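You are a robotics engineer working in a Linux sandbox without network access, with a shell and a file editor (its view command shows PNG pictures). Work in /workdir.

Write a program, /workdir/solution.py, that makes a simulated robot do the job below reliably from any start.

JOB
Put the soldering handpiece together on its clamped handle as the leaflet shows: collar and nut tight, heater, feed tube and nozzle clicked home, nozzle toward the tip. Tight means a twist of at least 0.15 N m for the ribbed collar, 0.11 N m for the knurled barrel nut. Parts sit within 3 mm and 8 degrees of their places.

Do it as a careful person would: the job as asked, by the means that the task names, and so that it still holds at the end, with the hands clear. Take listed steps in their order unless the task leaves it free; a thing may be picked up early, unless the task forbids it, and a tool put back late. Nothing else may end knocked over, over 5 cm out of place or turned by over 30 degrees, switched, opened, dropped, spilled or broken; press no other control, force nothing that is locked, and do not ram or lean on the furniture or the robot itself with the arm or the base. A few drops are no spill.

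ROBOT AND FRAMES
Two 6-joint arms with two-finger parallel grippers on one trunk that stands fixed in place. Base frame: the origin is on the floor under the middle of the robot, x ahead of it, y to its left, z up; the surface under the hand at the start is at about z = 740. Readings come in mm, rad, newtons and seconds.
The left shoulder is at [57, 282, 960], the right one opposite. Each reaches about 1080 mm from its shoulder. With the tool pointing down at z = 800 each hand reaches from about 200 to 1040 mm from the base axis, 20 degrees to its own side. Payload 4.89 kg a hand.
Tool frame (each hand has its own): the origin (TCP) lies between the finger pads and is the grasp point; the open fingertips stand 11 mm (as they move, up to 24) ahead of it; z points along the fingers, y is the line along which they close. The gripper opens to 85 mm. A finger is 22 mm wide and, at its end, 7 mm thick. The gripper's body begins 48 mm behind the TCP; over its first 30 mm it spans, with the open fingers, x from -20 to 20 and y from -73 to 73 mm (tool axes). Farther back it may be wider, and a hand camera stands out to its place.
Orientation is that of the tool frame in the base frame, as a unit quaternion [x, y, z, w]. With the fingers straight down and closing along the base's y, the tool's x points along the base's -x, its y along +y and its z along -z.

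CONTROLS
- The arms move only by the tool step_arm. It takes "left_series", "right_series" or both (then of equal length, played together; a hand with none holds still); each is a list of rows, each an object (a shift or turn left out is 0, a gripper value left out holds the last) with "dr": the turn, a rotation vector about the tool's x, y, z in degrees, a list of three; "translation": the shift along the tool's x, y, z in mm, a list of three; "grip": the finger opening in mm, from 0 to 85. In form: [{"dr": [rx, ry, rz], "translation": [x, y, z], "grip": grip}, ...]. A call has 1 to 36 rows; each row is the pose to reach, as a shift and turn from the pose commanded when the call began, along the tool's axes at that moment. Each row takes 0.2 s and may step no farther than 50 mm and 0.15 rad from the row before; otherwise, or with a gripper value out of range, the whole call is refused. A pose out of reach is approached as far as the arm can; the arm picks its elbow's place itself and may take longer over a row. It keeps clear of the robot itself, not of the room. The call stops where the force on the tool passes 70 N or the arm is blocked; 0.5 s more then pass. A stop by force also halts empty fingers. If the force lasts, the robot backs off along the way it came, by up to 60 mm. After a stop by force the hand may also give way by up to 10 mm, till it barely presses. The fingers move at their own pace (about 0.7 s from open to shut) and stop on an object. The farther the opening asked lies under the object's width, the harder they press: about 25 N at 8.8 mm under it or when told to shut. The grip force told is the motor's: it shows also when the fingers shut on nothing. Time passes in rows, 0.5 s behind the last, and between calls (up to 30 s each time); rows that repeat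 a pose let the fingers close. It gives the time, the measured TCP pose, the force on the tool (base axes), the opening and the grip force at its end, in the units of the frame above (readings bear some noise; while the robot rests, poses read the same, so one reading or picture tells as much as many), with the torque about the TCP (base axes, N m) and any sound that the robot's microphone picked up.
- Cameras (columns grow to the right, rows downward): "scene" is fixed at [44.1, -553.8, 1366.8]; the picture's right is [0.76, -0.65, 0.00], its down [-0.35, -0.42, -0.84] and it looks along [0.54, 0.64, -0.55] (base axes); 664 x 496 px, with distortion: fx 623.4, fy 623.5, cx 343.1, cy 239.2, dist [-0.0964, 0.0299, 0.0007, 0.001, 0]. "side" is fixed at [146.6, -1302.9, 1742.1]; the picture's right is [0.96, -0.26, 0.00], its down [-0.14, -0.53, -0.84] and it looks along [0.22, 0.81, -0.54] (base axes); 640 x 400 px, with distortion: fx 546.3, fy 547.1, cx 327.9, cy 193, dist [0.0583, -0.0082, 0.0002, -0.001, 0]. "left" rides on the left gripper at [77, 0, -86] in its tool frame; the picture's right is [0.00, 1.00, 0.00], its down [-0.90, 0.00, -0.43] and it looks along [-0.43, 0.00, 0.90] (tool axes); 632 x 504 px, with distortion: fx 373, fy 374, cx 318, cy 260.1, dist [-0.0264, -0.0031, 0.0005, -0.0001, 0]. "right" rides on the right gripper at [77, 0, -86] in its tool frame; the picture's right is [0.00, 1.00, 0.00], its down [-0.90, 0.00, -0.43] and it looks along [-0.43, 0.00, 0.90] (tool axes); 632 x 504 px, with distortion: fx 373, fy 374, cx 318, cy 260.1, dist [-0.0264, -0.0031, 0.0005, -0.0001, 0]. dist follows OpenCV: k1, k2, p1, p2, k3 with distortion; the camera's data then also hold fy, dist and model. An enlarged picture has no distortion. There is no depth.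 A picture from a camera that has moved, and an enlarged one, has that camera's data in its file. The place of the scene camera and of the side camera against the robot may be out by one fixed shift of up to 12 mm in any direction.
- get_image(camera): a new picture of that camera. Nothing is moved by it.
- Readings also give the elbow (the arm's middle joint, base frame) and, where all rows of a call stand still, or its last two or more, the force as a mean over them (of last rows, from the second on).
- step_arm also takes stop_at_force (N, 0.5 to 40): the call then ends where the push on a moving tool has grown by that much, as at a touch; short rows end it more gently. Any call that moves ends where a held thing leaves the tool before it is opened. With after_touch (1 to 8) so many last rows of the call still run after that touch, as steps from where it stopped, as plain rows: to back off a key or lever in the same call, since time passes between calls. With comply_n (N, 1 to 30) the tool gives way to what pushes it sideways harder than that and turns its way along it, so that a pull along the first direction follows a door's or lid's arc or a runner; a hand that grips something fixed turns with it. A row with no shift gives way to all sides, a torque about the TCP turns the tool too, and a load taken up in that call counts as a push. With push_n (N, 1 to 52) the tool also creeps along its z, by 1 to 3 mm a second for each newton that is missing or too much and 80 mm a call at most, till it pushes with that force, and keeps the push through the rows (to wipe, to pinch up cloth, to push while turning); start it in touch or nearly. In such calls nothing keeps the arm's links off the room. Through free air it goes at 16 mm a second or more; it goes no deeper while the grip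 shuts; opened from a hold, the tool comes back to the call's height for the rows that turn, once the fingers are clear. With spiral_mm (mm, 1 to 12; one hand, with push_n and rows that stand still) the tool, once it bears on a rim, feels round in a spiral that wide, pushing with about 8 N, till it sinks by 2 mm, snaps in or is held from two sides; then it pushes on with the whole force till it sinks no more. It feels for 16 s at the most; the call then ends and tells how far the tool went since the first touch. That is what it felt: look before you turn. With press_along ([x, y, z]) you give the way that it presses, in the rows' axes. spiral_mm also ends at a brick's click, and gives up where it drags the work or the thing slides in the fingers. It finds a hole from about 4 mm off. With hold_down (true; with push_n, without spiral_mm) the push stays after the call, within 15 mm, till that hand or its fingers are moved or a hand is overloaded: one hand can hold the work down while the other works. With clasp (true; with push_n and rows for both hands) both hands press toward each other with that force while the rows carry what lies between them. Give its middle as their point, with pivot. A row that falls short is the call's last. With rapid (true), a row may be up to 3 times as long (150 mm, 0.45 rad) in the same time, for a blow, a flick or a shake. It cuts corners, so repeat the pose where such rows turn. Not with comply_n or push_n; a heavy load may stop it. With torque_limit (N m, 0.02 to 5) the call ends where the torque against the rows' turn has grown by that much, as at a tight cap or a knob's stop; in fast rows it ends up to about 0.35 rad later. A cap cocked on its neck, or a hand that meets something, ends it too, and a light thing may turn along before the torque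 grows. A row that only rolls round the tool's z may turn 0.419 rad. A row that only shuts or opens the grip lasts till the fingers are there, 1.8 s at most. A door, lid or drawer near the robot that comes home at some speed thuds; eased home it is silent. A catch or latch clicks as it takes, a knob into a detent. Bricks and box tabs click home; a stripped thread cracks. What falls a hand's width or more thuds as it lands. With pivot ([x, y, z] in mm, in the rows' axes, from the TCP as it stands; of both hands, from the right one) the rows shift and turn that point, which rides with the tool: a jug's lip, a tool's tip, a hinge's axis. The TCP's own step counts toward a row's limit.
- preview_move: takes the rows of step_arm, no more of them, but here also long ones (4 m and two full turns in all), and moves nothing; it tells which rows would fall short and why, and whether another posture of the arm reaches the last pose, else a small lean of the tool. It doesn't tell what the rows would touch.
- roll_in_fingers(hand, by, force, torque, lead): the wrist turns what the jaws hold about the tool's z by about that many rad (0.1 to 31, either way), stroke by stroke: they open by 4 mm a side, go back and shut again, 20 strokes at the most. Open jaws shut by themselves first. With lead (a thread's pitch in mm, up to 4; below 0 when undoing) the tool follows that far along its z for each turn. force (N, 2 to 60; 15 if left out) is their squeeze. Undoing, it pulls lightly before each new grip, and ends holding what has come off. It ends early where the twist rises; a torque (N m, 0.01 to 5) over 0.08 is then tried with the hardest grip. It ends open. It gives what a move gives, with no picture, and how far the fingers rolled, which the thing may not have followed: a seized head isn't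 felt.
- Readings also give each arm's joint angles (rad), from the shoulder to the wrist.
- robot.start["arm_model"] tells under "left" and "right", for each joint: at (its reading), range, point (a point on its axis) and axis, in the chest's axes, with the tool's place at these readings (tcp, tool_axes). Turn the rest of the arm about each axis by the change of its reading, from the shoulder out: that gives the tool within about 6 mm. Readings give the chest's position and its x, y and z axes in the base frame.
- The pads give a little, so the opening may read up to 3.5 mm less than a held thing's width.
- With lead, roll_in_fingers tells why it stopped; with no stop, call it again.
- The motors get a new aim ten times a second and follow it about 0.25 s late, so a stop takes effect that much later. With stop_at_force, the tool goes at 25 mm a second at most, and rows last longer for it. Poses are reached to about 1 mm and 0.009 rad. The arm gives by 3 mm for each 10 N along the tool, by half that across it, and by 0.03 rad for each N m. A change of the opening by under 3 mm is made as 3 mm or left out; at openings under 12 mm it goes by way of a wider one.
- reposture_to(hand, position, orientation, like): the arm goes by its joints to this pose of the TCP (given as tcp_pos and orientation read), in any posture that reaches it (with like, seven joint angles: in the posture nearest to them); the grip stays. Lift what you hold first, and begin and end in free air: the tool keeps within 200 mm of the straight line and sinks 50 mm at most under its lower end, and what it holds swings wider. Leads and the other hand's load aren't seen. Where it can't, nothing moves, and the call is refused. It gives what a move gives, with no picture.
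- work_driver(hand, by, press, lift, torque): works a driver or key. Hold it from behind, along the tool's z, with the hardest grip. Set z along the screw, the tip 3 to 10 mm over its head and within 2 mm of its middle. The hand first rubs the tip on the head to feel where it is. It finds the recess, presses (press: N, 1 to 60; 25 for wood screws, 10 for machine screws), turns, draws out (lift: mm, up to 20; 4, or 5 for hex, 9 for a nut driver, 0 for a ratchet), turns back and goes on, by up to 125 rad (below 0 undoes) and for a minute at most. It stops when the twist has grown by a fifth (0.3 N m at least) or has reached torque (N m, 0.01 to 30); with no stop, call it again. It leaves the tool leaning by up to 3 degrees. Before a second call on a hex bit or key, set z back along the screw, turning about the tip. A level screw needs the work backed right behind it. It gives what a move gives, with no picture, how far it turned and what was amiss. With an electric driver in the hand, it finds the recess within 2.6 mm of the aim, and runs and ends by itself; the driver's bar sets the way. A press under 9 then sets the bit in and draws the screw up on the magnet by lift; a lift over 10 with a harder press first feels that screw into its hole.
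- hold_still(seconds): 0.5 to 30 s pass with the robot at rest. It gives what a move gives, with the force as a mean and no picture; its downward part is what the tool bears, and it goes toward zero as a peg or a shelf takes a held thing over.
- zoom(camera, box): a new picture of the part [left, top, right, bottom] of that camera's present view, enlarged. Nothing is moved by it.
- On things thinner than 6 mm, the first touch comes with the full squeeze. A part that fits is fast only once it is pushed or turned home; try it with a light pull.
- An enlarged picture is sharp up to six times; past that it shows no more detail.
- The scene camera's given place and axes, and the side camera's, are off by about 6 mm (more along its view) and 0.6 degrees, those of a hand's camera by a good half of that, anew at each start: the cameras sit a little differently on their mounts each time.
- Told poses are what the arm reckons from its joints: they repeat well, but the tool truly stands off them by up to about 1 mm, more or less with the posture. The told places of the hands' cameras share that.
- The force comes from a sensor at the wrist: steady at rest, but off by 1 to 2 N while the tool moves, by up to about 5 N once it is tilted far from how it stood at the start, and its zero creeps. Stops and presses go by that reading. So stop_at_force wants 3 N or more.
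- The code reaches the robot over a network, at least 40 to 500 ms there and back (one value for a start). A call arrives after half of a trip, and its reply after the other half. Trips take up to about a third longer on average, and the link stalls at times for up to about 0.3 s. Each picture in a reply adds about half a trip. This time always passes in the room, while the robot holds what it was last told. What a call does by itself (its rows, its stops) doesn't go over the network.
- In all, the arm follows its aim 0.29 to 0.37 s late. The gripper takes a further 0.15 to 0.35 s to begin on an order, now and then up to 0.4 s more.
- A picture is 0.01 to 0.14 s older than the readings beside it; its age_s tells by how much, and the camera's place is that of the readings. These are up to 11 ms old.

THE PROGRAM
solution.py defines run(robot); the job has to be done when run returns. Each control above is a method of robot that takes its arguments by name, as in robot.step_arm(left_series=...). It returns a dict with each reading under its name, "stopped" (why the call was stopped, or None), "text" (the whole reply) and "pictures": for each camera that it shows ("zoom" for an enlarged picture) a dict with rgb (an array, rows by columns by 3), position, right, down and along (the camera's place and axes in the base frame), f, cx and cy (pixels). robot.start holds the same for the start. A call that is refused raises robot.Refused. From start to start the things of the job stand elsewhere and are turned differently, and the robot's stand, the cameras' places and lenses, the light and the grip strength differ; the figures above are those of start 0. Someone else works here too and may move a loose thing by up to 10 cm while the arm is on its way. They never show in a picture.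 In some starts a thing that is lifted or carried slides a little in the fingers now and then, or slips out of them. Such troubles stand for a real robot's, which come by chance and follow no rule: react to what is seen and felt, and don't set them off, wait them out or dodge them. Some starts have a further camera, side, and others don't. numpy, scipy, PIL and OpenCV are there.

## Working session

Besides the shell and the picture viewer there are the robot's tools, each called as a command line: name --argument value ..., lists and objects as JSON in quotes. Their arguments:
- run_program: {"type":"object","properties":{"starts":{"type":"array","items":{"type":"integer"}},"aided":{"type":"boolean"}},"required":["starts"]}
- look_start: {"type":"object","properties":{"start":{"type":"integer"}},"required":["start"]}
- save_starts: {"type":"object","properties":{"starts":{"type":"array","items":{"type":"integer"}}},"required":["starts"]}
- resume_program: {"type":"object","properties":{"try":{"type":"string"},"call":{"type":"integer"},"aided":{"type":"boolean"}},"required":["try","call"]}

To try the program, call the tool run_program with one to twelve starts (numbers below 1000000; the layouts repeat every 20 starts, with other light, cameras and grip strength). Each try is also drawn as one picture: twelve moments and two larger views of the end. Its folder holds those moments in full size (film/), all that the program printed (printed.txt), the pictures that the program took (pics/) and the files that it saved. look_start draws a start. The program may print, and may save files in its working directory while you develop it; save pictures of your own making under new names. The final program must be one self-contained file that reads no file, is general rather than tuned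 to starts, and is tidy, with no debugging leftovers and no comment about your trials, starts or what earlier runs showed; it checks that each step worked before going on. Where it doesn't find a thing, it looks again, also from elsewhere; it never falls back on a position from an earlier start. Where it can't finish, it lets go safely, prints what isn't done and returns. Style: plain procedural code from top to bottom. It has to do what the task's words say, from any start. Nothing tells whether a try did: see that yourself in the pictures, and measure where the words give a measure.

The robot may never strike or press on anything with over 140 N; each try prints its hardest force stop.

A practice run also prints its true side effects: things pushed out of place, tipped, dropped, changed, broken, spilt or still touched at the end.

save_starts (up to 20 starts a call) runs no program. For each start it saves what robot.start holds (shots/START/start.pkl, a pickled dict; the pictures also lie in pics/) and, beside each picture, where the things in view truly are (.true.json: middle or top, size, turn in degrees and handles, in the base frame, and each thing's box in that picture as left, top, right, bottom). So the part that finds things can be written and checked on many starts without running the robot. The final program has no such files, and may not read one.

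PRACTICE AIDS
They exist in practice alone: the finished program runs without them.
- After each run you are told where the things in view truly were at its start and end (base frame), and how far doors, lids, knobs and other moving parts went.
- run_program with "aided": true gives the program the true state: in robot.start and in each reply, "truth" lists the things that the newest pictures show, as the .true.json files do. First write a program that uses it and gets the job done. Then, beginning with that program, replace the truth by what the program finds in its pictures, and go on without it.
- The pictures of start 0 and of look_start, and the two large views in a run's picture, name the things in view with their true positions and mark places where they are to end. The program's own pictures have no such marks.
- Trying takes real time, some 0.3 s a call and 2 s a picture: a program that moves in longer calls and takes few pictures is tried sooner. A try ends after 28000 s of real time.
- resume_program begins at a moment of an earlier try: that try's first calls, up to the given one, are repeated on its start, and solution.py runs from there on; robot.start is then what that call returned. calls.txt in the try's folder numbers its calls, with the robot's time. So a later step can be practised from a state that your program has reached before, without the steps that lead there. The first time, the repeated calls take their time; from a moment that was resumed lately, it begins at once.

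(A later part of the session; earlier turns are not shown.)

```bash
cd /workdir && cat src/40_motion.py src/50_planning.py
```

```text
# ---------------------------------------------------------------- moving and looking

HANDS = ('left', 'right')
job = {}


class Trouble(Exception):
    """A step that did not work out."""


def other(hand):
    return 'left' if hand == 'right' else 'right'


def act(control, **arguments):
    try:
        reply = getattr(job['robot'], control)(**arguments)
    except job['robot'].Refused as refusal:
        raise Trouble(f'the robot refused a call: {refusal}')
    if 'left_tcp_pos' in reply:
        job['read'] = reply
    trace(control, arguments, reply)  #D
    return reply


def tool(hand):
    return frame(job['read'][hand + '_tcp_pos'], Rotation.from_quat(job['read'][hand + '_orientation']).as_matrix())


def opening(hand):
    return job['read'][hand + '_gripper_width']


def stance(p, yaw, pitch=0.0):
    """A tool frame; its camera looks along yaw, and pitch lifts the fingers that way."""
    return frame(p) @ turn('z', yaw) @ turn('y', -pitch) @ DOWN


def take_stock(robot):
    """Notes each arm's measures and each hand camera's lens and mount."""
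    job.update(robot=robot, read=robot.start, aim={}, arm={}, lens={}, mount={}, trim={}, table=740.0,
               things={}, loose=list(PARTS), clicked=set(), bumps=[], held=None)
    chest = frame(robot.start['chest position'], np.array(robot.start['chest axes']).T)
    for hand in HANDS:
        model, picture = robot.start['arm_model'][hand], robot.start['pictures'][hand]
        point, across = apply(chest, model['point']), chest[:3, :3] @ model['axis'][1]
        flat = point - np.outer((point - point[0]) @ across, across)
        job['arm'][hand] = {'base': point[0], 'offset': (point[5] - point[0]) @ across,
                            'upper': np.linalg.norm(flat[3] - flat[1]), 'fore': np.linalg.norm(flat[4] - flat[3]),
                            'wrist': abs(np.subtract(model['point'][6], model['point'][5]) @ model['axis'][5]),
                            'hand': np.linalg.norm(np.subtract(model['tcp'], model['point'][5]))}
        job['aim'][hand] = tool(hand)
        job['mount'][hand] = inv(tool(hand)) @ prepare(picture)['told']
        job['trim'][hand] = np.eye(4)
        job['lens'][hand] = {'f': picture['f'], 'centre': np.array([picture['cx'], picture['cy']]),
                             'size': np.array(picture['rgb'].shape[1::-1])}


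def arm_heading(hand, T):
    """The direction of the upright plane in which the arm lies when its tool is at T."""
    arm = job['arm'][hand]
    wrist = (apply(T, (0, 0, -arm['hand'])) - arm['base'])[:2]
    return heading(wrist) - math.degrees(math.asin(np.clip(arm['offset'] / np.linalg.norm(wrist), -1, 1)))


def between(hand, A, B, pace):
    """Poses from A to B, turning the way that keeps the last joint within its range."""
    ends = []
    for T in (A, B):
        yaw, pitch, roll = Rotation.from_matrix((T @ DOWN)[:3, :3]).as_euler('ZYX', degrees=True)
        ahead = arm_heading(hand, T)
        ends.append(np.array([*T[:3, 3], ahead + wrap(yaw - ahead), pitch, roll]))
    way = ends[1] - ends[0]
    n = max(1, math.ceil(np.linalg.norm(way[:3]) / pace), math.ceil(np.linalg.norm(way[3:]) / 6.5))
    return [frame(e[:3], Rotation.from_euler('ZYX', e[3:], degrees=True).as_matrix()) @ DOWN
            for e in np.linspace(ends[0], ends[1], n + 1)[1:]]


def resume_aim(hand):
    """Takes up the arm's own pose as the one commanded, after a call that ended elsewhere."""
    now, aim = tool(hand), job['aim'][hand]
    job['aim'][hand] = frame(now[:3, 3], aim[:3, :3]) if np.linalg.norm(rotvec(inv(aim) @ now)) < 0.8 else now


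def play(hand, poses, grip=None, **options):
    """Sends poses as rows; gives the last reply."""
    for k in range(0, len(poses), 36):
        steps = [inv(job['aim'][hand]) @ T for T in poses[k:k + 36]]
        rows = [{'translation': D[:3, 3].tolist(), 'dr': rotvec(D).tolist()} for D in steps]
        if grip is not None:
            rows[0]['grip'] = float(np.clip(grip, 0, 85))
        reply = act('step_arm', **{hand + '_series': rows}, **options)
        job['aim'][hand] = poses[k:k + 36][-1]
        if reply['stopped']:
            resume_aim(hand)
        mind_held(reply)
        if reply['stopped']:
            break
    return reply


def mind_held(reply):
    """Notes a held part's click, and its loss."""
    if job['held']:
        name, hand, _ = job['held']
        if opening(hand) < PARTS[name]['hold'][2] - 3.6:
            job['held'] = None
            raise Trouble(f'the {name} slipped out of the fingers')
        if 'snap' in reply['text']:
            job['clicked'].add(name)


def move(hand, *targets, grip=None, pace=35.0):
    """Moves through free air by way of the targets and makes sure that the tool arrives."""
    for _ in range(3):
        poses = [job['aim'][hand]]
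        for T in targets:
            poses += between(hand, poses[-1], T, pace)
        reply = play(hand, poses[1:], grip)
        if reply['stopped']:
            raise Trouble(f'the {hand} arm was stopped: {reply["stopped"]}')
        miss = inv(targets[-1]) @ tool(hand)
        if np.linalg.norm(miss[:3, 3]) < 1.8 and np.linalg.norm(rotvec(miss)) < 1.0:
            return
        resume_aim(hand)
        targets = targets[-1:]
    raise Trouble(f'the {hand} arm does not reach its aim')


def at_height(T, z):
    return shift(z=z - T[2, 3]) @ T


def travel(hand, T, grip=None, below=0.0):
    """Goes to T over the top of everything; below is how far a held part hangs under the fingers."""
    now = job['aim'][hand]
    z = job['table'] + 275 + below
    move(hand, at_height(now, max(z, now[2, 3])), at_height(T, max(z, T[2, 3])), T, grip=grip)


def feel(hand, way, force, pace=2.0):
    """Shifts the tool by way till it meets that force; tells whether it did."""
    start, way = job['aim'][hand], np.array(way, float)
    if not play(hand, between(hand, start, frame(way) @ start, pace), stop_at_force=force)['stopped']:
        return False
    job['aim'][hand] = frame(way * ((tool(hand) - start)[:3, 3] @ way) / (way @ way)) @ start
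    return True


def set_fingers(hand, width):
    play(hand, [job['aim'][hand]], grip=width)
    return opening(hand)


def park(hand):
    side = 1 if hand == 'left' else -1
    T = stance((400, 330 * side, job['table'] + 350), 0)
    if np.linalg.norm(job['aim'][hand][:3, 3] - T[:3, 3]) > 10:
        travel(hand, T)


def camera(hand, T=None):
    return (tool(hand) if T is None else T) @ job['mount'][hand] @ job['trim'][hand]


def mounted(view, hand):
    """Adds to a hand camera's view where the camera and the fingers stand."""
    view.update(hand=hand, eye=view['told'] @ job['trim'][hand], tool=view['told'] @ inv(job['mount'][hand]),
                fingers=gripper(round(opening(hand)))[:7])
    keep(view)  #D
    return view


def look(hand, point=None, size=0.0):
    """A hand camera's view, or its part that is size mm high round a point."""
    if point is None:
        return mounted(prepare(act('get_image', camera=hand)['pictures'][hand]), hand)
    lens, q = job['lens'][hand], apply(inv(camera(hand)), point)
    half = lens['size'] / 2 * np.clip(size * lens['f'] / max(q[2], 1) / lens['size'][1], 1 / 7, 1)
    middle = np.clip(pixels(lens, q), half, lens['size'] - half)
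    box = [*(middle - half).tolist(), *(middle + half).tolist()]
    return mounted(prepare(act('zoom', camera=hand, box=box)['pictures']['zoom']), hand)


def panorama(hand, n=3):
    """A hand camera's whole view, sharpened piece by piece with enlarged pictures."""
    whole, size = act('get_image', camera=hand)['pictures'][hand], job['lens'][hand]['size']
    canvas = cv2.resize(prepare(whole)['rgb'], None, fx=n, fy=n).astype(np.float32)
    f, cx, cy = n * whole['f'], n * whole['cx'] + (n - 1) / 2, n * whole['cy'] + (n - 1) / 2
    for corner in itertools.product(np.linspace(0, 1 - 1.04 / n, n), repeat=2):
        box = [*(size * corner).tolist(), *(size * np.add(corner, 1.04 / n) - 0.01).tolist()]
        piece = act('zoom', camera=hand, box=box)['pictures']['zoom']
        k = f / piece['f']
        laid = cv2.warpAffine(np.dstack([piece['rgb'], np.ones(piece['rgb'].shape[:2])]).astype(np.float32),
                              np.array([[k, 0, cx - k * piece['cx']], [0, k, cy - k * piece['cy']]]), canvas.shape[1::-1])
        inside = laid[..., 3] > 0.999
        new = laid[inside][:, :3]
        canvas[inside] = new * np.median((canvas[inside][::7] + 1) / (new[::7] + 1), axis=0)
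    return mounted(prepare(dict(whole, rgb=np.clip(canvas, 0, 255), f=f, cx=cx, cy=cy, dist=None)), hand)


# ---------------------------------------------------------------- room to move, and grasps

MAP_CORNER, MAP_SIZE = np.array([200, -600]), np.array([900, 1200])
# Room kept round the gripper, extra opening of the fingers, and what it costs to make do with that.
CLEARANCES = ((10, 14, 0.0), (5, 11, 0.4), (3, 8, 1.2), (2, 5, 3.0))
LINK_ROOM = 62


def cells(points):
    return tuple(np.clip(np.round(points[:, :2] - MAP_CORNER).astype(int), 0, MAP_SIZE - 1).T)


@functools.cache
def skin(name):
    return surface(HANDLE + CLAMP if name == 'handle' else BODIES[name], 0.8)


def middle(name):
    return np.array([0, 0, skin(name)[:, 2].max() / 2])


def relief(without=None):
    """Height maps of the bench, one cell to a mm, with everything grown sideways by each margin."""
    top = job['ground'].copy()
    points = np.vstack([apply(T, skin(name)) for name, T in job['things'].items() if name != without] + job['bumps'])
    np.maximum.at(top, cells(points), points[:, 2])
    return {m: cv2.dilate(top, np.ones((2 * m + 1,) * 2, np.uint8)) for m in [c[0] for c in CLEARANCES] + [LINK_ROOM]}


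def clearance(maps, T, width):
    """The cost and the finger opening for letting the gripper straight down to T, or None."""
    def clear(margin, extra, every):
        points = apply(T, gripper_skin(max(13, round(width + extra)))[::every])
        return np.all(points[:, 2] > maps[margin][cells(points)] + 1.2)

    for margin, extra, cost in CLEARANCES if clear(*CLEARANCES[-1][:2], 11) else ():
        if clear(margin, extra, 11) and clear(margin, extra, 1):
            return cost, max(13, round(width + extra))
    return None


def links(hand, T):
    """Balls (x, y, z, radius) along the hand and arm with the tool at T, and what that posture costs; or None."""
    arm, z = job['arm'][hand], T[:3, 2]
    ahead = math.radians(arm_heading(hand, T))
    out, across = np.array([math.cos(ahead), math.sin(ahead), 0]), np.array([-math.sin(ahead), math.cos(ahead), 0])
    if abs(z @ across) > 0.9:
        return None
    pivot = np.cross(z, across) / np.linalg.norm(np.cross(z, across))
    wrist = apply(T, (0, 0, -arm['hand']))
    knuckle = wrist - arm['wrist'] * pivot
    end = knuckle - arm['offset'] * across
    span = np.linalg.norm(end - arm['base'])
    roll = abs(math.degrees(math.atan2(pivot @ T[:3, 1], -pivot @ T[:3, 0])))
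    if roll > 160 or not 170 < span < arm['upper'] + arm['fore'] - 30 or (end - arm['base']) @ out < 60:
        return None
    rise = (math.asin((end - arm['base'])[2] / span)
            + math.acos((arm['upper'] ** 2 + span ** 2 - arm['fore'] ** 2) / (2 * arm['upper'] * span)))
    elbow = arm['base'] + arm['upper'] * (math.cos(rise) * out + (0, 0, math.sin(rise)))
    points = np.vstack([apply(T, [(0, 0, 0), (0, 0, -50), (0, 0, -105), (77, 0, -95), (0, 0, -180)]),
                        wrist, knuckle, np.linspace(knuckle, end, 3)[1:], np.linspace(end, elbow, 6)[1:]])
    radii = [35, 70, 70, 35, 50] + [58] * (len(points) - 5)
    return np.column_stack([points, radii]), (roll / 130) ** 2 + max(0, span - 600) / 150


def posture(maps, hand, T, beside=None):
    """What it costs the arm to hold its tool at T, clear of the bench and of the other hand's pose; or None."""
    found = links(hand, T)
    if found is None or links(hand, at_height(T, max(T[2, 3], job['table'] + 330))) is None:
        return None
    balls, cost = found
    arm = balls[4:]
    if np.any(arm[:, 2] - arm[:, 3] < maps[LINK_ROOM][cells(arm)] + 10) or arm[:, 1].max() > job['left_end'] - 95:
        return None
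    if arm[:, 0].max() > job['things']['handle'][0, 3] + 260:
        return None
    theirs = beside is not None and links(other(hand), beside)
    if theirs:
        apart = np.linalg.norm(balls[:, None, :3] - theirs[0][:, :3], axis=2) - balls[:, 3:] - theirs[0][:, 3]
        if apart.min() < 15:
            return None
    return cost


@functools.cache
def grasps(name, pitch):
    """Ways to lay the pads on a part with the tool pitched so against its axis: (cost, the tool's frame in the part's)."""
    low, high, width = PARTS[name]['hold']
    tip, found = fingertip(width), []
    axis = np.outer(np.arange(low, high, 0.25), (0, 0, 1))
    pitched = stance((0, 0, (low + high) / 2), 0, pitch)
    for aside, depth in itertools.product((0, -3, 3, -6, 6, -8, 8, -9.5, 9.5), [*np.arange(-1, 4, 0.5), *np.arange(4, 20, 1.5)]):
        G = pitched @ shift(-aside, 0, depth - tip)
        q = apply(inv(G), axis)
        held = q[(np.abs(q[:, 0]) < 9.5) & (q[:, 2] < tip) & (q[:, 2] > tip - 30)]
        if len(held) >= 16:
            lowest = apply(G, [(-11, 0, tip), (11, 0, tip)])[:, 2].min()
            found.append(((max(0, min(12, high - low) - len(held) / 4) / 4) ** 2 + (held[:, 0].mean() / 10) ** 2
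                          + ((tip - held[:, 2].mean() - 8) / 12) ** 2 + max(0, 3 - lowest) / 6, G))
    return sorted(found, key=lambda grasp: grasp[0])


def pinches(name, G):
    """Whether the shut gripper would touch the part anywhere but at the stretch that it is to hold."""
    p, slack = apply(inv(G), skin(name)[::5]), np.array([1.5, -0.4, 1.5])
    return any(np.all((p > s['span'][0] - slack) & (p < s['span'][1] + slack), axis=1).any()
               for s in gripper(PARTS[name]['hold'][2]))


def slant(T):
    return 180 - lean(T)


def plan(name, at, goals, maps):
    """The best way to carry a part from at to one of the goals, or None."""
    low, high, width = PARTS[name]['hold']
    level = heading(at[2]) if abs(at[2, 2]) < 0.98 else 0.0
    holds, best = [], None
    for spin, pitch in itertools.product(np.arange(0, 360, 15) + level, [*range(-160, 170, 10), -25, -15, 15, 25]):
        start, turned = (at, turn('z', spin)) if PARTS[name].get('keyed') else (at @ turn('z', spin), np.eye(4))
        rough = turned @ stance((0, 0, (low + high) / 2), 0, pitch) @ shift(z=-18)
        if abs((start @ rough)[2, 1]) < 0.12 and slant(start @ rough) < 56 and grasps(name, pitch):
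            holds.append(((slant(start @ rough) / 35) ** 2 + (pitch / 70) ** 2, start, turned, rough, pitch))
    ends = {}
    for (cost, start, turned, rough, pitch), hand in itertools.product(sorted(holds, key=lambda h: h[0]), HANDS):
        taking = posture(maps, hand, start @ rough)
        if taking is None or best and cost + taking > best['cost']:
            continue
        key = (hand, rough.tobytes())
        if key not in ends:
            costs = [(posture(maps, hand, g @ rough), g) for g in goals if slant(g @ rough) < 76]
            ends[key] = sorted([c for c in costs if c[0] is not None], key=lambda c: c[0])[:6]
        for grip, G in grasps(name, pitch) if ends[key] else ():
            total, G = cost + taking + grip, turned @ G
            if best and total + ends[key][0][0] > best['cost'] - 0.25:
                break
            there = clearance(maps, start @ G, width)
            for setting, goal in ends[key] if there else ():
                here = clearance(maps, goal @ G, width)
                if here and not pinches(name, G):
                    way = dict(cost=total + setting + there[0] + here[0] / 8, hand=hand, start=start, grasp=G,
                               goal=goal, open_to_take=there[1], open_to_leave=here[1])
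                    best = min(best or way, way, key=lambda w: w['cost'])
                    break
    return best


def plan_fitting(name, at, maps):
    seat = job['things']['handle'] @ PARTS[name]['seat'] @ shift(z=PARTS[name].get('thread', 0))
    spins = [0] if PARTS[name].get('keyed') else range(0, 360, 15)
    return plan(name, at, [seat @ turn('z', spin) for spin in spins], maps)


def lying(name, tilt, spin=0):
    """A part's frame when it rests with that tilt on a top at height 0, its middle over the origin."""
    T = turn('y', tilt) @ turn('z', spin) @ frame(-middle(name))
    return shift(z=-apply(T, skin(name))[:, 2].min()) @ T


def on_free_patch(name, T, maps):
    """A part's frame, turned as T, on a free patch of the mat in front of the handle."""
    room = cv2.distanceTransform((maps[2] < job['table'] + 1).astype(np.uint8), cv2.DIST_L2, 5)
    grid = np.stack(np.indices(MAP_SIZE), -1) + MAP_CORNER
    away = np.linalg.norm(grid - job['things']['handle'][:2, 3] + (150, 0), axis=-1)
    spot = grid[np.unravel_index((np.minimum(room, 75) - 0.12 * away).argmax(), MAP_SIZE)]
    T = frame(R=T[:3, :3]) @ frame(-middle(name))
    return shift(*spot, job['table'] - apply(T, skin(name))[:, 2].min()) @ T


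def plan_staging(name, at, maps):
    """A way to set a part down on the mat so that it can be fitted from there, or None."""
    tilt = next((tilt for tilt, _ in PARTS[name]['rests'] if tilt % 180), 0)
    pose = at if PARTS[name].get('keyed') or at[2, 2] > 0.9 else lying(name, tilt)
    pose = on_free_patch(name, pose, maps)
    pivot = frame(apply(pose, middle(name)))
    goals = [pivot @ turn('z', yaw) @ inv(pivot) @ pose for yaw in range(0, 360, 45)]
    onward = [(plan_fitting(name, goal, maps), goal) for goal in goals]
    onward = sorted([(way['cost'], k, goal) for k, (way, goal) in enumerate(onward) if way])
    flips = [np.eye(4)] if PARTS[name].get('keyed') else [np.eye(4), turn('z', 180)]
    for n in (2, 4, 8):
        way = plan(name, at, [goal @ flip for _, _, goal in onward[:n] for flip in flips], maps)
        if way:
            return way
    return None
```

```bash
cd /workdir && cat src/60_finding.py src/65_survey.py
```

```text
# ---------------------------------------------------------------- finding things

def facing(hand, point):
    return heading(point - job['arm'][hand]['base'])


def viewpoint(hand, point, azimuth, elevation, distance, off_centre=0.0):
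    """The tool's pose from which its camera sees a point from that way and distance."""
    T = stance((0, 0, 0), azimuth, 64.6 - elevation - off_centre)
    sight = apply(turn('z', azimuth) @ turn('y', elevation), (distance, 0, 0))
    return frame(point - sight - camera(hand, T)[:3, 3]) @ T


def in_view(view, without=()):
    """The fingers and the known things, as what may hide something in a view."""
    into = inv(view['eye'])
    return [(view['fingers'], into @ view['tool'])] + [
        (BODIES[name], into @ T) for name, T in job['things'].items()
        if name not in without and in_picture(view, pixels(view, apply(into @ T, skin(name)[::200])), -30).any()]


def colours(rgb):
    """Per pixel how green it is against red and against blue, and how bright, all as logarithms."""
    level = np.log(rgb.astype(np.float32) + 4)
    return np.dstack([level[..., 1] - level[..., 0], 1.5 * (level[..., 1] - level[..., 2]), level.mean(2)])


def lay_flat(view):
    """The view laid on the map at the table's height, which cells it shows, and the mat's colour in it."""
    into = inv(view['eye'])
    free = np.ones(view['rgb'].shape[:2], np.uint8)
    for solid in view['fingers']:
        corners = pixels(view, apply(into @ view['tool'], list(itertools.product(*solid['span'].T))))
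        cv2.fillConvexPoly(free, cv2.convexHull(corners.astype(np.int32)), 0)
    q = apply(into, np.dstack([*np.indices(MAP_SIZE) + MAP_CORNER[:, None, None], np.full(MAP_SIZE, job['table'])]))
    uv = pixels(view, q)
    seen = in_picture(view, uv, view['f'] / 90) & (sample(cv2.erode(free, disc(view['f'] / 90)), uv) > 0) & (q[..., 2] > 0)
    soft = cv2.GaussianBlur(view['rgb'], (0, 0), 0.8)
    near = colours(soft[:len(soft) // 2:8, ::8]).reshape(-1, 3)
    return sample(soft, uv), seen, np.median(near[near[:, 0] >= np.median(near[:, 0])], axis=0)


def disc(radius):
    return cv2.getStructuringElement(cv2.MORPH_ELLIPSE, (2 * int(radius) + 1,) * 2)


def grown(mask, radius):
    """A mask grown by the radius, or shrunk where that is below 0."""
    if radius < 0:
        return ~grown(~mask, -radius)
    return cv2.distanceTransform(np.uint8(~mask), cv2.DIST_L2, 5) <= radius


def patches(mask, least):
    """The connected patches of a mask that have at least that many cells."""
    count, labels, stats, _ = cv2.connectedComponentsWithStats(np.uint8(mask))
    return [labels == k for k in range(1, count) if stats[k, cv2.CC_STAT_AREA] >= least]


def lookouts(centre, ahead, aside, inward, pitch):
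    """Puts both hands high over the bench, ahead of a place and to either side of it, turned inward by so much."""
    for hand, side in zip(HANDS, (1, -1)):
        p = (centre[0] + ahead, centre[1] + side * aside, job['table'] + 340)
        travel(hand, stance(p, -side * inward, pitch), grip=85)


def find_handle():
    """Seeks the blue clamp with the handle on it; gives the handle's frame roughly."""
    for centre in ((450, 30), (560, 0), (360, 0)):
        lookouts(centre, 0, 190, 0, 10)
        views, found = [look(hand) for hand in HANDS], []
        for view in views:
            flat, seen, mat = lay_flat(view)
            tint = colours(flat) - mat
            blue = seen & (tint[..., 1] < -0.5) & (tint[..., 0] > -0.3)
            for patch in patches(grown(blue, 3), 3000):
                x, y = np.argwhere(patch).mean(0) + MAP_CORNER
                spots = np.array([(x + dx, y + dy, job['table']) for dx in range(-28, 29, 2) for dy in range(-28, 29, 2)])
                for yaw in range(-90, 90, 5):
                    scores = sweep(view, 'handle', turn('z', yaw), spots, 1)
                    found.append((scores.max(), frame(spots[scores.argmax()]) @ turn('z', yaw), view))
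        score, H, view = max(found, key=lambda f: f[0], default=(0, None, None))
        if score > 0.35:
            sight = (view, HANDLE + CLAMP, lambda x: inv(view['eye']) @ resting(H, x), ())
            H = resting(H, fit([sight], np.zeros(3), (3, 3, 3), reaches=(3, 2)))
            print('handle', score, H[:3, 3], heading(H[:3, 0]))  #D
            return H
    raise Trouble('the clamped handle is not to be seen')


def calibrate(hand):
    """Looks at the handle from several sides to learn where it stands and how the camera truly sits."""
    H = job['things']['handle']
    neck, ahead = apply(H, (0, 0, NECK_TOP - 10)), facing(hand, H[:3, 3])
    steepest = next((p for p in range(-25, 15, 5) if links(hand, stance(neck + (0, 0, 50), ahead, p))), 15)
    poses = [stance(neck + (0, 0, 50), ahead + yaw, pitch) for yaw, pitch in ((-85, 0), (0, steepest), (85, 0), (0, 0))]
    travel(hand, poses[0], grip=85)
    shots = []
    for T in poses + [viewpoint(hand, neck, ahead, 25, 190)]:
        move(hand, T)
        shots.append((look(hand, neck, 65), HANDLE, shift(z=120), [(0, 0, 125)]))
        if T is poses[1]:
            shots.append((look(hand, H[:3, 3], 160), CLAMP, shift(z=10), [(0, -45, 10), (0, 45, 10)]))
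    marks, lugs = [], np.zeros(2)
    for view, body, centre, points in shots:
        at = inv(view['eye']) @ H @ centre
        sight = (view, body, lambda x: frame(x[:3]) @ at @ nudge([0, 0, 0, *x[3:]]) @ inv(centre),
                 in_view(view, ['handle'] if body is HANDLE else []))
        x = likeliest([sight], [(0, 0, depth, 0, 0, 0) for depth in range(-15, 16, 3)], 18)
        x, (score,) = locate([sight], x, (3, 3, 3, 0.3, 0.3, 0.3 if body is HANDLE else 3), 18)
        show_sights('cal', [sight], x); print('cal', round(score, 2), x)  #D
        T = sight[2](x)
        marks += [(view['told'], p, apply(T, p)) for p in points if score > 0.45]
        if body is HANDLE:
            lugs += [agreement(view, HANDLE[2:], T @ turn('z', yaw), [(HANDLE[:1], T)]) for yaw in (0, 180)]
    if len(marks) < 6:
        raise Trouble('the handle is not seen clearly')

    def placed(x):
        return H @ nudge([*x[6:9], 0, 0, x[9]])

    def misses(x):
        seen = [(apply(inv(told @ nudge(x[:6])) @ placed(x), p), q) for told, p, q in marks]
        return np.concatenate([x / (3, 3, 5, 0.4, 0.4, 0.4, 10, 10, 3, 3)]
                              + [[*(p[:2] - q[:2] * p[2] / q[2]) / 0.3, (p[2] - q[2]) / 2] for p, q in seen])

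    x = least_squares(misses, np.zeros(10), loss='soft_l1', f_scale=2).x
    print('calibrated', hand, x, placed(x)[:3, 3], heading(placed(x)[:3, 0]), np.abs(misses(x)[10:]).max(), lugs)  #D
    job['trim'][hand] = nudge(x[:6])
    return placed(x) @ turn('z', 180 * lugs.argmax())


def footprint(name, T, above=-1e3):
    mask, points = np.zeros(MAP_SIZE, bool), apply(T, skin(name))
    mask[cells(points[points[:, 2] > job['table'] + above])] = True
    return mask


def map_bench(views):
    """Notes how high the bench stands under the loose things; gives the cells where a small thing shows."""
    bare, pale = np.zeros((2, *MAP_SIZE), bool)
    shown, odd = np.zeros((2, *MAP_SIZE), int)
    for view in views:
        flat, view['seen'], mat = lay_flat(view)
        tint = colours(flat) - mat
        green = np.hypot(tint[..., 0], tint[..., 1]) < 0.2
        stands_out = np.linalg.norm(colours(flat) - colours(cv2.medianBlur(flat, 45)), axis=2) > 0.16
        bare |= view['seen'] & green
        pale |= view['seen'] & ~green & (tint[..., 2] > 0.1) & (tint[..., 1] < 0.2)
        shown += view['seen']
        odd += view['seen'] & grown(grown(view['seen'] & stands_out, 10), -6)
    bare = max(patches(grown(bare, -1), 1), key=np.count_nonzero)
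    bare = grown(bare, 1)
    clamp = grown(footprint('handle', job['things']['handle']), 1)
    ground, wide = np.where(clamp, PLATE, 0).astype(np.float32), np.zeros(MAP_SIZE, bool)
    for patch in patches(grown(~bare & ~grown(clamp, 4), -15), 1):
        patch = grown(patch, 15)
        if patch.sum() > 40000 or not shown[patch].all():
            wide |= grown(patch, 8) & ~bare
        elif patch.sum() > 2500:
            corners = cv2.boxPoints(cv2.minAreaRect(cv2.findNonZero(np.uint8(patch))))
            cv2.fillConvexPoly(ground, corners.round().astype(np.int32), PLATE)
    # Wide things count as 40 mm high; from a wide pale one, as a leaflet, a steep slope rises away from the robot.
    ground[wide], sheets = 40, np.zeros(MAP_SIZE, np.uint8)
    for patch in patches(grown(wide & pale, 2), 3000):
        if grown(patch, -22).any():
            cv2.fillConvexPoly(sheets, cv2.convexHull(cv2.findNonZero(np.uint8(patch))), 1)
    slope = np.minimum(2.0 * np.cumsum(np.maximum.accumulate(sheets, axis=0), axis=0), 270)
    job['ground'] = job['table'] + np.where(slope > 0, slope + 5, ground).astype(np.float32)
    job['left_end'] = MAP_CORNER[1] + np.flatnonzero(bare.sum(0) > 40)[-1]
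    jaws = grown(footprint('handle', job['things']['handle'], 12), 3)
    return (odd >= np.maximum(1, np.minimum(shown, 0.5 * shown + 0.9))) & ~grown(wide, 9) & ~jaws


def brassy(view, name, T):
    """How far the yellowest of a part's place in a view is from grey."""
    uv = pixels(view, apply(inv(view['eye']) @ T, skin(name)[::7]))
    tint = colours(sample(view['rgb'], uv[None]))[0]
    return np.percentile(tint[:, 1] / 1.5 - tint[:, 0], 85)


def guesses(views, name, rests, spots):
    """The few frames at which a part's outline lies best on the edges in two of the views."""
    places = np.argwhere(spots[::2, ::2]) * 2
    tiles = np.unique(places // 70, axis=0, return_inverse=True)[1].ravel()
    found = []
    for tile in (places[tiles == k] for k in set(tiles)):
        points = np.column_stack([tile + MAP_CORNER, job['ground'][tuple(tile.T)]])
        mine = [view for view in views if view['seen'][tuple(tile.T)].any()]
        for tilt, spin in rests:
            for yaw in [0] if tilt % 180 == 0 and not PARTS[name].get('keyed') else range(0, 360, 15):
                T = turn('z', yaw) @ lying(name, tilt, spin)
                scores = np.sort([np.zeros(len(tile))] + [sweep(view, name, T, points, 3) * view['seen'][tuple(tile.T)]
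                                                          for view in mine], axis=0)[-2:].sum(0)
                found.append((scores.max(), frame(points[scores.argmax()]) @ T))
    best = []
    for score, T in sorted(found, key=lambda f: -f[0]):
        if len(best) < 3 + len(rests) and sum(np.linalg.norm(apply(T - U, middle(name))) < 12 for U in best) < len(rests):
            best.append(T)
    return best


def check(views, name, T):
    """Fits a guess at a loose part in all views that show it; gives its agreement in the best two, and its frame."""
    centre = frame(apply(T, middle(name)))
    views = [view for view in views if view['seen'][cells(centre[None, :3, 3])][0]]
    if len(views) < 2:
        return 0.0, T
    upright = abs(T[2, 2]) > 0.98
    across = np.cross((0, 0, 1), T[:3, 2])

    def posed(x):
        return centre @ nudge([*x[:3], 0, 0, x[3]]) @ nudge([0, 0, 0, *(x[4] * across)]) @ inv(centre) @ T

    sights = [(view, BODIES[name], lambda x, k=k, view=view: shift(*x[5 + 2 * k:7 + 2 * k]) @ inv(view['eye']) @ posed(x),
               in_view(view, [name])) for k, view in enumerate(views)]
    spread = [2, 2, 1 if upright else 3, 0.01 if upright and not PARTS[name].get('keyed') else 6, 4] + [1.2] * 2 * len(views)
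    score = None
    for yaw in (0, 7, -7):
        if score is None or spread[3] > 1 and 0.42 < score < 0.72:
            y, scores = locate(sights, np.eye(len(spread))[3] * yaw, spread, 4)
            if score is None or np.sort(scores)[-2:].mean() > score:
                x, score = y, np.sort(scores)[-2:].mean()
    yellow = np.median([brassy(view, name, posed(x)) for view in views])
    print('      ', name, centre[:3, 3], 'tilt %.0f' % lean(T), np.array([score, score]), x[:5], 'yellow %.2f' % yellow)  #D
    return score - 0.3 * (PARTS[name].get('brass', yellow > 0.4) != (yellow > 0.4)), posed(x)


def recognise(views, spots):
    """Gives each loose part the place that bears it out best; the clearest matches choose first."""
    def taken():
        return np.any([footprint(name, T, 0) for name, T in job['things'].items() if name != 'handle'] + [spots & False], axis=0)

    found = [(*check(views, name, job['things'].pop(name)), name) for name in job['loose'] if name in job['things']]
    for ways, least in ((0, 0.62), (1, 0.68), (None, 0.55)):
        free = spots & ~grown(taken(), 5)
        for name in (name for name in job['loose'] if name not in job['things'] and ways != 0):
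            found += [(*check(views, name, T), name) for T in guesses(views, name, PARTS[name]['rests'][:ways], free)]
        for score, T, name in sorted(found, key=lambda f: -f[0]):
            if score > least and name not in job['things'] and (footprint(name, T) & taken()).sum() < 12:
                job['things'][name] = T
                print('found', name, '%.2f' % score, apply(T, middle(name)), 'tilt %.0f' % lean(T))  #D


def survey(wanted):
    """Maps the bench and seeks the loose parts, from further lookouts till the wanted ones are found."""
    views = []
    for k, lookout in enumerate(((-190, 150, 0, 0), (60, 200, 90, 0), (-20, 150, 0, -5), (-260, 260, 0, -12))):
        lookouts(job['things']['handle'][:2, 3], *lookout)
        views += [panorama(hand) for hand in HANDS]
        if k > 0:
            recognise(views, map_bench(views))
            if all(name in job['things'] for name in wanted):
                return
```

```bash
cd /workdir && cat src/70_handling.py src/90_main.py
```

```text
# ---------------------------------------------------------------- taking and setting down

def resting(T, x):
    """A frame moved over the table and turned about the vertical."""
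    return frame(T[:3, 3] + (x[0], x[1], 0)) @ turn('z', x[2]) @ frame(R=T[:3, :3])


def confirm(name, hand):
    """Looks at a loose part from close by; gives its frame, or forgets it where it has gone."""
    at = job['things'][name]
    view = look(hand, apply(at, middle(name)), max(55, 2.4 * middle(name)[2]))
    sight = (view, BODIES[name], lambda x: inv(view['eye']) @ resting(at, x), in_view(view, [name]))
    turned = PARTS[name].get('keyed') or abs(at[2, 2]) < 0.98
    fits = [locate([sight], (0, 0, yaw), (6, 6, 5 if turned else 0.01), 10) for yaw in (0, -7, 7)[:3 if turned else 1]]
    x, (score,) = max(fits, key=lambda f: f[1])
    show_sights('pick', [sight], x); print('confirm', name, '%.2f' % score, x)  #D
    if score < 0.5:
        del job['things'][name]
        raise Trouble(f'the {name} is no longer where it was')
    job['things'][name] = resting(at, x)
    return x


def take(name, way):
    """Shuts the fingers on a part, and notes its frame in the tool's."""
    hand, (low, high, width) = way['hand'], PARTS[name]['hold']
    park(other(hand))
    at = job['things'][name] = way['start']
    rise = apply(at, skin(name))[:, 2].max() + 12 - apply(at @ way['grasp'], gripper_skin(13))[:, 2].min()
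    if on_guide(name):
        rise = max(rise, job['table'] + 260 - (at @ way['grasp'])[2, 3])
    travel(hand, shift(z=rise) @ at @ way['grasp'], grip=way['open_to_take'])
    if not on_guide(name):
        moved = confirm(name, hand)
        if math.hypot(*moved[:2]) > 3.5 or abs(moved[2]) > 8:
            raise Trouble(f'the {name} lies a little elsewhere than planned')
    at = job['things'][name]
    move(hand, shift(z=rise) @ at @ way['grasp'])
    feel(hand, (0, 0, -rise), 5, pace=4)
    if tool(hand)[2, 3] > (at @ way['grasp'])[2, 3] + 2.5:
        job['bumps'] += [apply(tool(hand), (0, side * (opening(hand) / 2 + 6), fingertip(opening(hand)))) for side in (-1, 1)]
        del job['things'][name]
        raise Trouble(f'the fingers met something beside the {name}')
    held = inv(tool(hand)) @ job['things'].pop(name)
    if not width - 3.6 < set_fingers(hand, 0) < width + 2:
        set_fingers(hand, way['open_to_take'] + 3)
        raise Trouble(f'the fingers missed the {name}')
    held = shift(y=-apply(held, (0, 0, (low + high) / 2))[1]) @ held
    job.update(held=(name, hand, held), origin=at)


def release(width):
    """Opens the fingers that hold a part and lifts them clear."""
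    hand, job['held'] = job['held'][1], None
    set_fingers(hand, width)
    rise_clear(hand)


def rise_clear(hand):
    """Lifts a hand straight up, slowly at first, till it is over everything."""
    move(hand, shift(z=20) @ job['aim'][hand], pace=7)
    move(hand, at_height(job['aim'][hand], max(job['aim'][hand][2, 3], job['table'] + 275)))


def set_down(goal, width):
    """Carries the held part to a place on the mat and lets go of it once it touches."""
    name, hand, held = job['held']
    travel(hand, shift(z=22) @ goal @ inv(held), below=30)
    feel(hand, (0, 0, -18), 3, pace=3) or feel(hand, (0, 0, -9), 3, pace=1)
    job['things'][name] = goal
    release(width)


# ---------------------------------------------------------------- bringing a part onto the handle

def seat(name):
    return job['things']['handle'] @ PARTS[name]['seat']


def over_seat(name, T):
    """How far a part at T stands over where it comes to rest before any screwing."""
    return T[2, 3] - seat(name)[2, 3] - PARTS[name].get('thread', 0)


def on_guide(name):
    return np.linalg.norm((job['things'][name] - seat(name))[:2, 3]) < 3


def watch(hand, point, subjects, worker, maps):
    """Brings a hand's camera to where it sees the subjects near a point well, from the side of the working tool."""
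    ahead, theirs = facing(hand, point), heading(point - camera(other(hand), worker)[:3, 3])
    about = dict({n: job['things'][n] for n in job['things'] if n not in job['loose']}, **subjects)
    choices = []
    for azimuth in ahead + np.arange(-60, 61, 10):
        T = viewpoint(hand, point, azimuth, 18, 270)
        cost = posture(maps, hand, T, worker)
        if cost is None or not clearance(maps, T, 71):
            continue
        into = inv(camera(hand, T))
        for name, U in subjects.items():
            hiders = [(BODIES[n], into @ V) for n, V in about.items() if n != name]
            hiders.append((gripper(round(opening(other(hand))))[:7], into @ worker))
            counts = [(np.linalg.norm(apply(U, outline(BODIES[name], into @ U, h, 1.5)[:, :3]) - point, axis=1) < 22).sum()
                      for h in (hiders, ())]
            cost += 3 * (1 - counts[0] / max(counts[1], 1)) ** 2
        apart = abs(wrap(2 * (azimuth - theirs))) / 2
        choices.append((cost + ((apart - 60) / 35) ** 2 + ((azimuth - ahead) / 55) ** 2, T))
    if not choices:
        raise Trouble('there is no room to look from the side')
    T = min(choices, key=lambda c: c[0])[1]
    print('watch', hand, 'ahead %.0f theirs %.0f azimuth %.0f' % (ahead, theirs, heading(camera(hand, T)[:3, 2])), np.array([c[0] for c in choices]))  #D
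    if np.linalg.norm((T - job['aim'][hand])[:3, 3]) < 40:
        return move(hand, T)
    back = frame(-70 * T[:3, 2]) @ T
    travel(hand, back, grip=85)
    move(hand, T)


def gauge(onto, mouth, first):
    """Measures the held part and the mouth that takes it with both cameras; gives their frames."""
    name, hand, held = job['held']
    guide = job['things'][onto] @ frame(mouth)
    spot = (guide + tool(hand) @ held)[:3, 3] / 2 + (0, 0, 3)
    own, side = (look(h, spot, 75 if first else 56) for h in (hand, other(hand)))

    def sights(part):
        found = []
        for view, share in ((own, 0), (side, 1)):
            into = inv(view['eye'])
            fingers = [(own['fingers'], into @ own['tool'])]
            found += [(view, BODIES[name], lambda x, into=into, share=share:
                       into @ frame(share * x[12:]) @ part @ nudge(x[:6]), fingers + in_view(view)),
                      (view, BODIES[onto], lambda x, into=into, share=share:
                       into @ frame(share * x[12:]) @ guide @ nudge(x[6:12]) @ inv(frame(mouth)),
                       fingers + [(BODIES[name], into @ part)] + in_view(view, [onto]))]
        return found

    spin = [3 if PARTS.get(n, {}).get('keyed') else 0.01 for n in (name, onto)]
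    spread = (2, 2, 2, 2, 2, spin[0], 1.5, 1.5, 1, 0.5, 0.5, spin[1], 1.5, 1.5, 1.5)
    part = own['tool'] @ held
    x, scores = locate(sights(part), np.zeros(15), spread, 6 if first else 3)
    print('gauge', name, np.array(scores), x)  #D
    if scores[0] < 0.62:
        # The part may have slid or swivelled between the pads.
        pads = own['tool'] @ frame(apply(held, (0, 0, np.mean(PARTS[name]['hold'][:2]))))
        for swivel, drop in itertools.product(range(-32, 33, 8), (0, 8)):
            guess = shift(z=-drop) @ pads @ turn('y', swivel) @ inv(pads) @ own['tool'] @ held
            y, marks = locate(sights(guess), np.zeros(15), spread, 8)
            if marks[0] + marks[2] / 2 > scores[0] + scores[2] / 2 + 0.03:
                part, x, scores = guess, y, marks
                print('  slid?', swivel, drop, np.array(scores), x)  #D
    show_sights('gauge', sights(part), x)  #D
    if scores[0] < 0.45 or max(scores[1], scores[3]) < 0.45:
        raise Trouble(f'the {name} and its place are not seen clearly')
    job['held'] = (name, hand, inv(own['tool']) @ part @ nudge(x[:6]))
    return part @ nudge(x[:6]), guide @ nudge(x[6:12])


def align(goal, onto, mouth, within, first):
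    """Brings the held part in line 4 mm over a mouth; gives the mouth's height."""
    name, hand, _ = job['held']
    tries = 0
    for k in range(8):
        part, guide = gauge(onto, mouth, first and k == 0)
        wanted = frame(guide[:3, 3] + (0, 0, 4), goal[:3, :3])
        if not PARTS[name].get('keyed'):
            wanted = wanted @ turn('z', rotvec(inv(wanted) @ part)[2])
        off, askew = (part - wanted)[:3, 3], rotvec(inv(wanted) @ part)
        print('align', name, 'off', off, 'askew', askew)  #D
        aside = math.hypot(*off[:2])
        if aside < within + 0.04 * k and abs(off[2]) < 2.5 and np.all(np.abs(askew) < np.array([0.7, 0.7, 1.5]) + 0.05 * k):
            break
        tries = 1 if aside > 1.4 or abs(off[2]) > 2.5 or np.abs(askew).max() > 2 else tries + 1
        error = inv(part) @ wanted
        aim = part @ nudge(np.r_[error[:3, 3], rotvec(error)] / tries) @ inv(part) @ job['aim'][hand]
        move(hand, shift(1.5, 1.5, 2) @ aim, aim, pace=12)
    return guide[2, 3]


def height_of_held():
    _, hand, held = job['held']
    return (tool(hand) @ held)[2, 3]


def thread_on(goal, maps):
    """Brings the held part over the handle and down through each mouth on its way."""
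    name, hand, held = job['held']
    mouths = PARTS[name]['mouths']
    for k, (onto, mouth, within) in enumerate(mouths):
        spot = apply(job['things'][onto], mouth)
        over = frame(spot + (0, 0, 4), goal[:3, :3])
        if k == 0:
            travel(hand, shift(z=14) @ over @ inv(held), below=45)
        elif feel(hand, (0, 0, over[2, 3] - height_of_held()), 4, pace=4):
            raise Trouble(f'the {name} caught on its way down')
        watch(other(hand), spot, {name: over, onto: job['things'][onto]}, over @ inv(job['held'][2]), maps)
        for force in (4, 5, 7, 10, None):
            if force is None:
                raise Trouble(f'the {name} does not enter')
            rim = align(goal, onto, mouth, within, first=k == 0 and force == 4)
            hover = job['aim'][hand]
            depth = 4 if k + 1 < len(mouths) else 6
            touched = feel(hand, (0, 0, rim - depth - height_of_held()), force, pace=1)
            print('enter', name, touched, 'depth %.1f' % (rim - height_of_held()))  #D
            if not touched or height_of_held() < rim - 3:
                break
            move(hand, hover, pace=5)


def press_home():
    """Lowers the held part along its guide till it sits, and clicks it home where it has to."""
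    name, hand, held = job['held']
    for twist in (0, 3, -6):
        if twist:
            move(hand, shift(z=1.5) @ job['aim'][hand] @ held @ turn('z', twist) @ inv(held))
        feel(hand, (0, 0, -over_seat(name, tool(hand) @ held) - 4), 6 if twist else 4, pace=2)
        print('sunk', name, '%.1f' % over_seat(name, tool(hand) @ held))  #D
        if over_seat(name, tool(hand) @ held) < 2.5 or PARTS[name].get('clicks'):
            break
    for force in (25, 33):
        if PARTS[name].get('clicks') and name not in job['clicked']:
            feel(hand, (0, 0, -max(0, over_seat(name, tool(hand) @ held)) - force / 2.7), force, pace=0.5)
            print('pressed', name, '%.1f' % over_seat(name, tool(hand) @ held), job['clicked'])  #D
            play(hand, [shift(z=0.3 * max(0, job['read'][hand + '_contact_force'][2])) @ job['aim'][hand]] * 2)
            if name not in job['clicked'] and over_seat(name, tool(hand) @ held) < 1 and feel(hand, (0, 0, 4), 3, pace=0.4):
                feel(hand, (0, 0, -8), 15, pace=0.5)
                job['clicked'].add(name)


def examine(name, hand, expected):
    """Looks at a part on the handle; gives its frame there, measured against the handle, and the agreement."""
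    H = job['things']['handle']
    top = apply(expected, 2 * middle(name))
    view = look(hand, (top + apply(H, (0, 0, 100))) / 2, max(70, top[2] - H[2, 3] - 75))
    into, hiders = inv(view['eye']), in_view(view, [name, 'handle'])
    base = (view, HANDLE, lambda x: into @ frame(x) @ H, hiders + [(BODIES[name], into @ expected)])
    x, _ = locate([base], np.zeros(3), (1.5, 1.5, 1.5), 4)
    trued = into @ frame(x)
    sight = (view, BODIES[name], lambda y: trued @ expected @ nudge(y), in_view(dict(view, eye=inv(trued)), [name]))
    y, (score,) = locate([sight], np.zeros(6), (0.4, 0.4, 6, 1, 1, 3 if PARTS[name].get('keyed') else 0.01), 8)
    show('exam', view, [(HANDLE, base[2](x), base[3]), (BODIES[name], sight[2](y), sight[3])]); print('examine', name, '%.2f' % score, x, y, 'over %.1f' % over_seat(name, expected @ nudge(y)))  #D
    return expected @ nudge(y), score


# ---------------------------------------------------------------- the job

def inspect(name, hand):
    """Looks from the side for a part on the handle, and notes its place or forgets it."""
    expected = shift(z=PARTS[name].get('thread', 0) / 2) @ seat(name)
    job['things'].pop(name, None)
    watch(hand, apply(expected, middle(name)), {name: expected}, job['aim'][other(hand)], relief())
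    T, score = examine(name, hand, expected)
    if score > 0.45:
        job['things'][name] = T


def sits(name):
    """Whether a part was last seen at its place, and has clicked where it has to."""
    if name not in job['things'] or not on_guide(name):
        return False
    T = job['things'][name]
    return (over_seat(name, T) < 2 and abs(rotvec(inv(seat(name)) @ T)[2]) < 5
            and (name in job['clicked'] or not PARTS[name].get('clicks')))


def seek(name):
    """Finds a part that has gone missing, on the handle or on the bench."""
    inspect(name, 'right')
    if name not in job['things']:
        for hand in HANDS:
            park(hand)
        survey([name])
    if name not in job['things']:
        raise Trouble(f'the {name} is not to be seen')


def carry(name):
    """Takes a part to its seat, or first to a place on the mat from which it can be taken there."""
    at, maps, started = job['things'][name], relief(name), on_guide(name)
    fitting = plan_fitting(name, at, maps)
    way = fitting or not started and plan_staging(name, at, maps)
    job['bumps'] = []
    if not way:
        del job['things'][name]
        raise Trouble(f'there is no room to take the {name}')
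    print('way', name, 'fit' if fitting else 'stage', way['hand'], '%.1f' % way['cost'], 'slant %.0f %.0f' % (slant(way['start'] @ way['grasp']), slant(way['goal'] @ way['grasp'])), inv(way['grasp'])[:3, 3], way['open_to_take'], way['open_to_leave'])  #D
    hand = way['hand']
    take(name, way)
    if started:
        held = job['held'][2]
        spin = rotvec(inv(at) @ seat(name))[2] if PARTS[name].get('keyed') else 0
        move(hand, job['aim'][hand] @ held @ turn('z', spin) @ inv(held))
    else:
        move(hand, shift(z=20) @ job['aim'][hand], pace=7)
        if not fitting:
            return set_down(way['goal'], way['open_to_leave'])
        thread_on(way['goal'], maps)
    press_home()
    release(way['open_to_take' if started else 'open_to_leave'])
    inspect(name, other(hand))


def tighten(name):
    """Screws a part down from above till the twist rises to half as much again as is asked; tells whether it is tight."""
    H, width = job['things']['handle'], PARTS[name]['hold'][2]
    highest = max(apply(T, skin(n))[:, 2].max() for n, T in job['things'].items() if n not in job['loose'])
    height = max(seat(name)[2, 3] + 8 + fingertip(width), highest + 2.8 + PALM)
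    poses = {hand: stance((*H[:2, 3], height), facing(hand, H[:3, 3])) for hand in HANDS}
    hand = min(HANDS, key=lambda h: links(h, poses[h])[1])
    park(other(hand))
    travel(hand, shift(z=60) @ poses[hand], grip=width + 12)
    if feel(hand, (0, 0, -60), 5, pace=4) and tool(hand)[2, 3] > height + 2:
        del job['things'][name]
        raise Trouble(f'the fingers do not get round the {name}')
    tight = False
    for _ in range(5):
        reply = act('roll_in_fingers', hand=hand, by=12.5, torque=1.5 * PARTS[name]['twist'], lead=0.2)
        resume_aim(hand)
        move(hand, poses[hand])
        tight = 'torque' in (reply['stopped'] or '') and reply['fingers rolled'] < 0.3
        if tight:
            break
    rise_clear(hand)
    inspect(name, other(hand))
    return tight and name in job['things'] and abs((job['things'][name] - seat(name))[2, 3]) < 2.2


def free_hands():
    """After a setback: lays down on the mat what is still held, and takes both hands out of the way."""
    for _ in range(3):
        try:
            if job['held']:
                name, hand, _ = job['held']
                rise_clear(hand)
                park(other(hand))
                set_down(on_free_patch(name, job['origin'], relief()), PARTS[name]['hold'][2] + 14)
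            for hand in HANDS:
                rise_clear(hand)
                park(hand)
            return
        except Trouble as trouble:
            print(f'Setback: {trouble}.')


def install(name):
    """Gets one part to its place and makes it fast, going over it again after a setback."""
    for _ in range(9):
        try:
            if name not in job['things']:
                seek(name)
            if not sits(name):
                carry(name)
            snap('carried_' + name)  #D
            if sits(name) and ('twist' not in PARTS[name] or tighten(name)):
                job['things'][name] = seat(name)
                job['loose'].remove(name)
                snap('done_' + name)  #D
                return
        except Trouble as trouble:
            print(f'Setback: {trouble}.')
            free_hands()
            snap('setback_' + name)  #D
    raise Trouble(f'the {name} could not be fitted')


def get_bearings():
    """Finds the handle, trues both hand cameras on it, and finds the parts."""
    for hand in HANDS:
        park(hand)
    job['things']['handle'], found = find_handle(), []
    for hand in HANDS:
        park(other(hand))
        job['things']['handle'] = calibrate(hand)
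        found.append(job['things']['handle'][:3, 3].copy())
    job['things']['handle'][:3, 3] = np.mean(found, axis=0)
    job['table'] = job['things']['handle'][2, 3]
    park('right')
    survey(PARTS)


def run(robot):
    take_stock(robot)
    start_log()  #D
    try:
        get_bearings()
        snap('surveyed')  #D
        for name in PARTS:
            install(name)
    except Trouble as trouble:
        print(f'Giving up: {trouble}.')
    free_hands()
    print('Not done: ' + ', '.join(job['loose']) + '.' if job['loose'] else 'The handpiece is assembled.')
```

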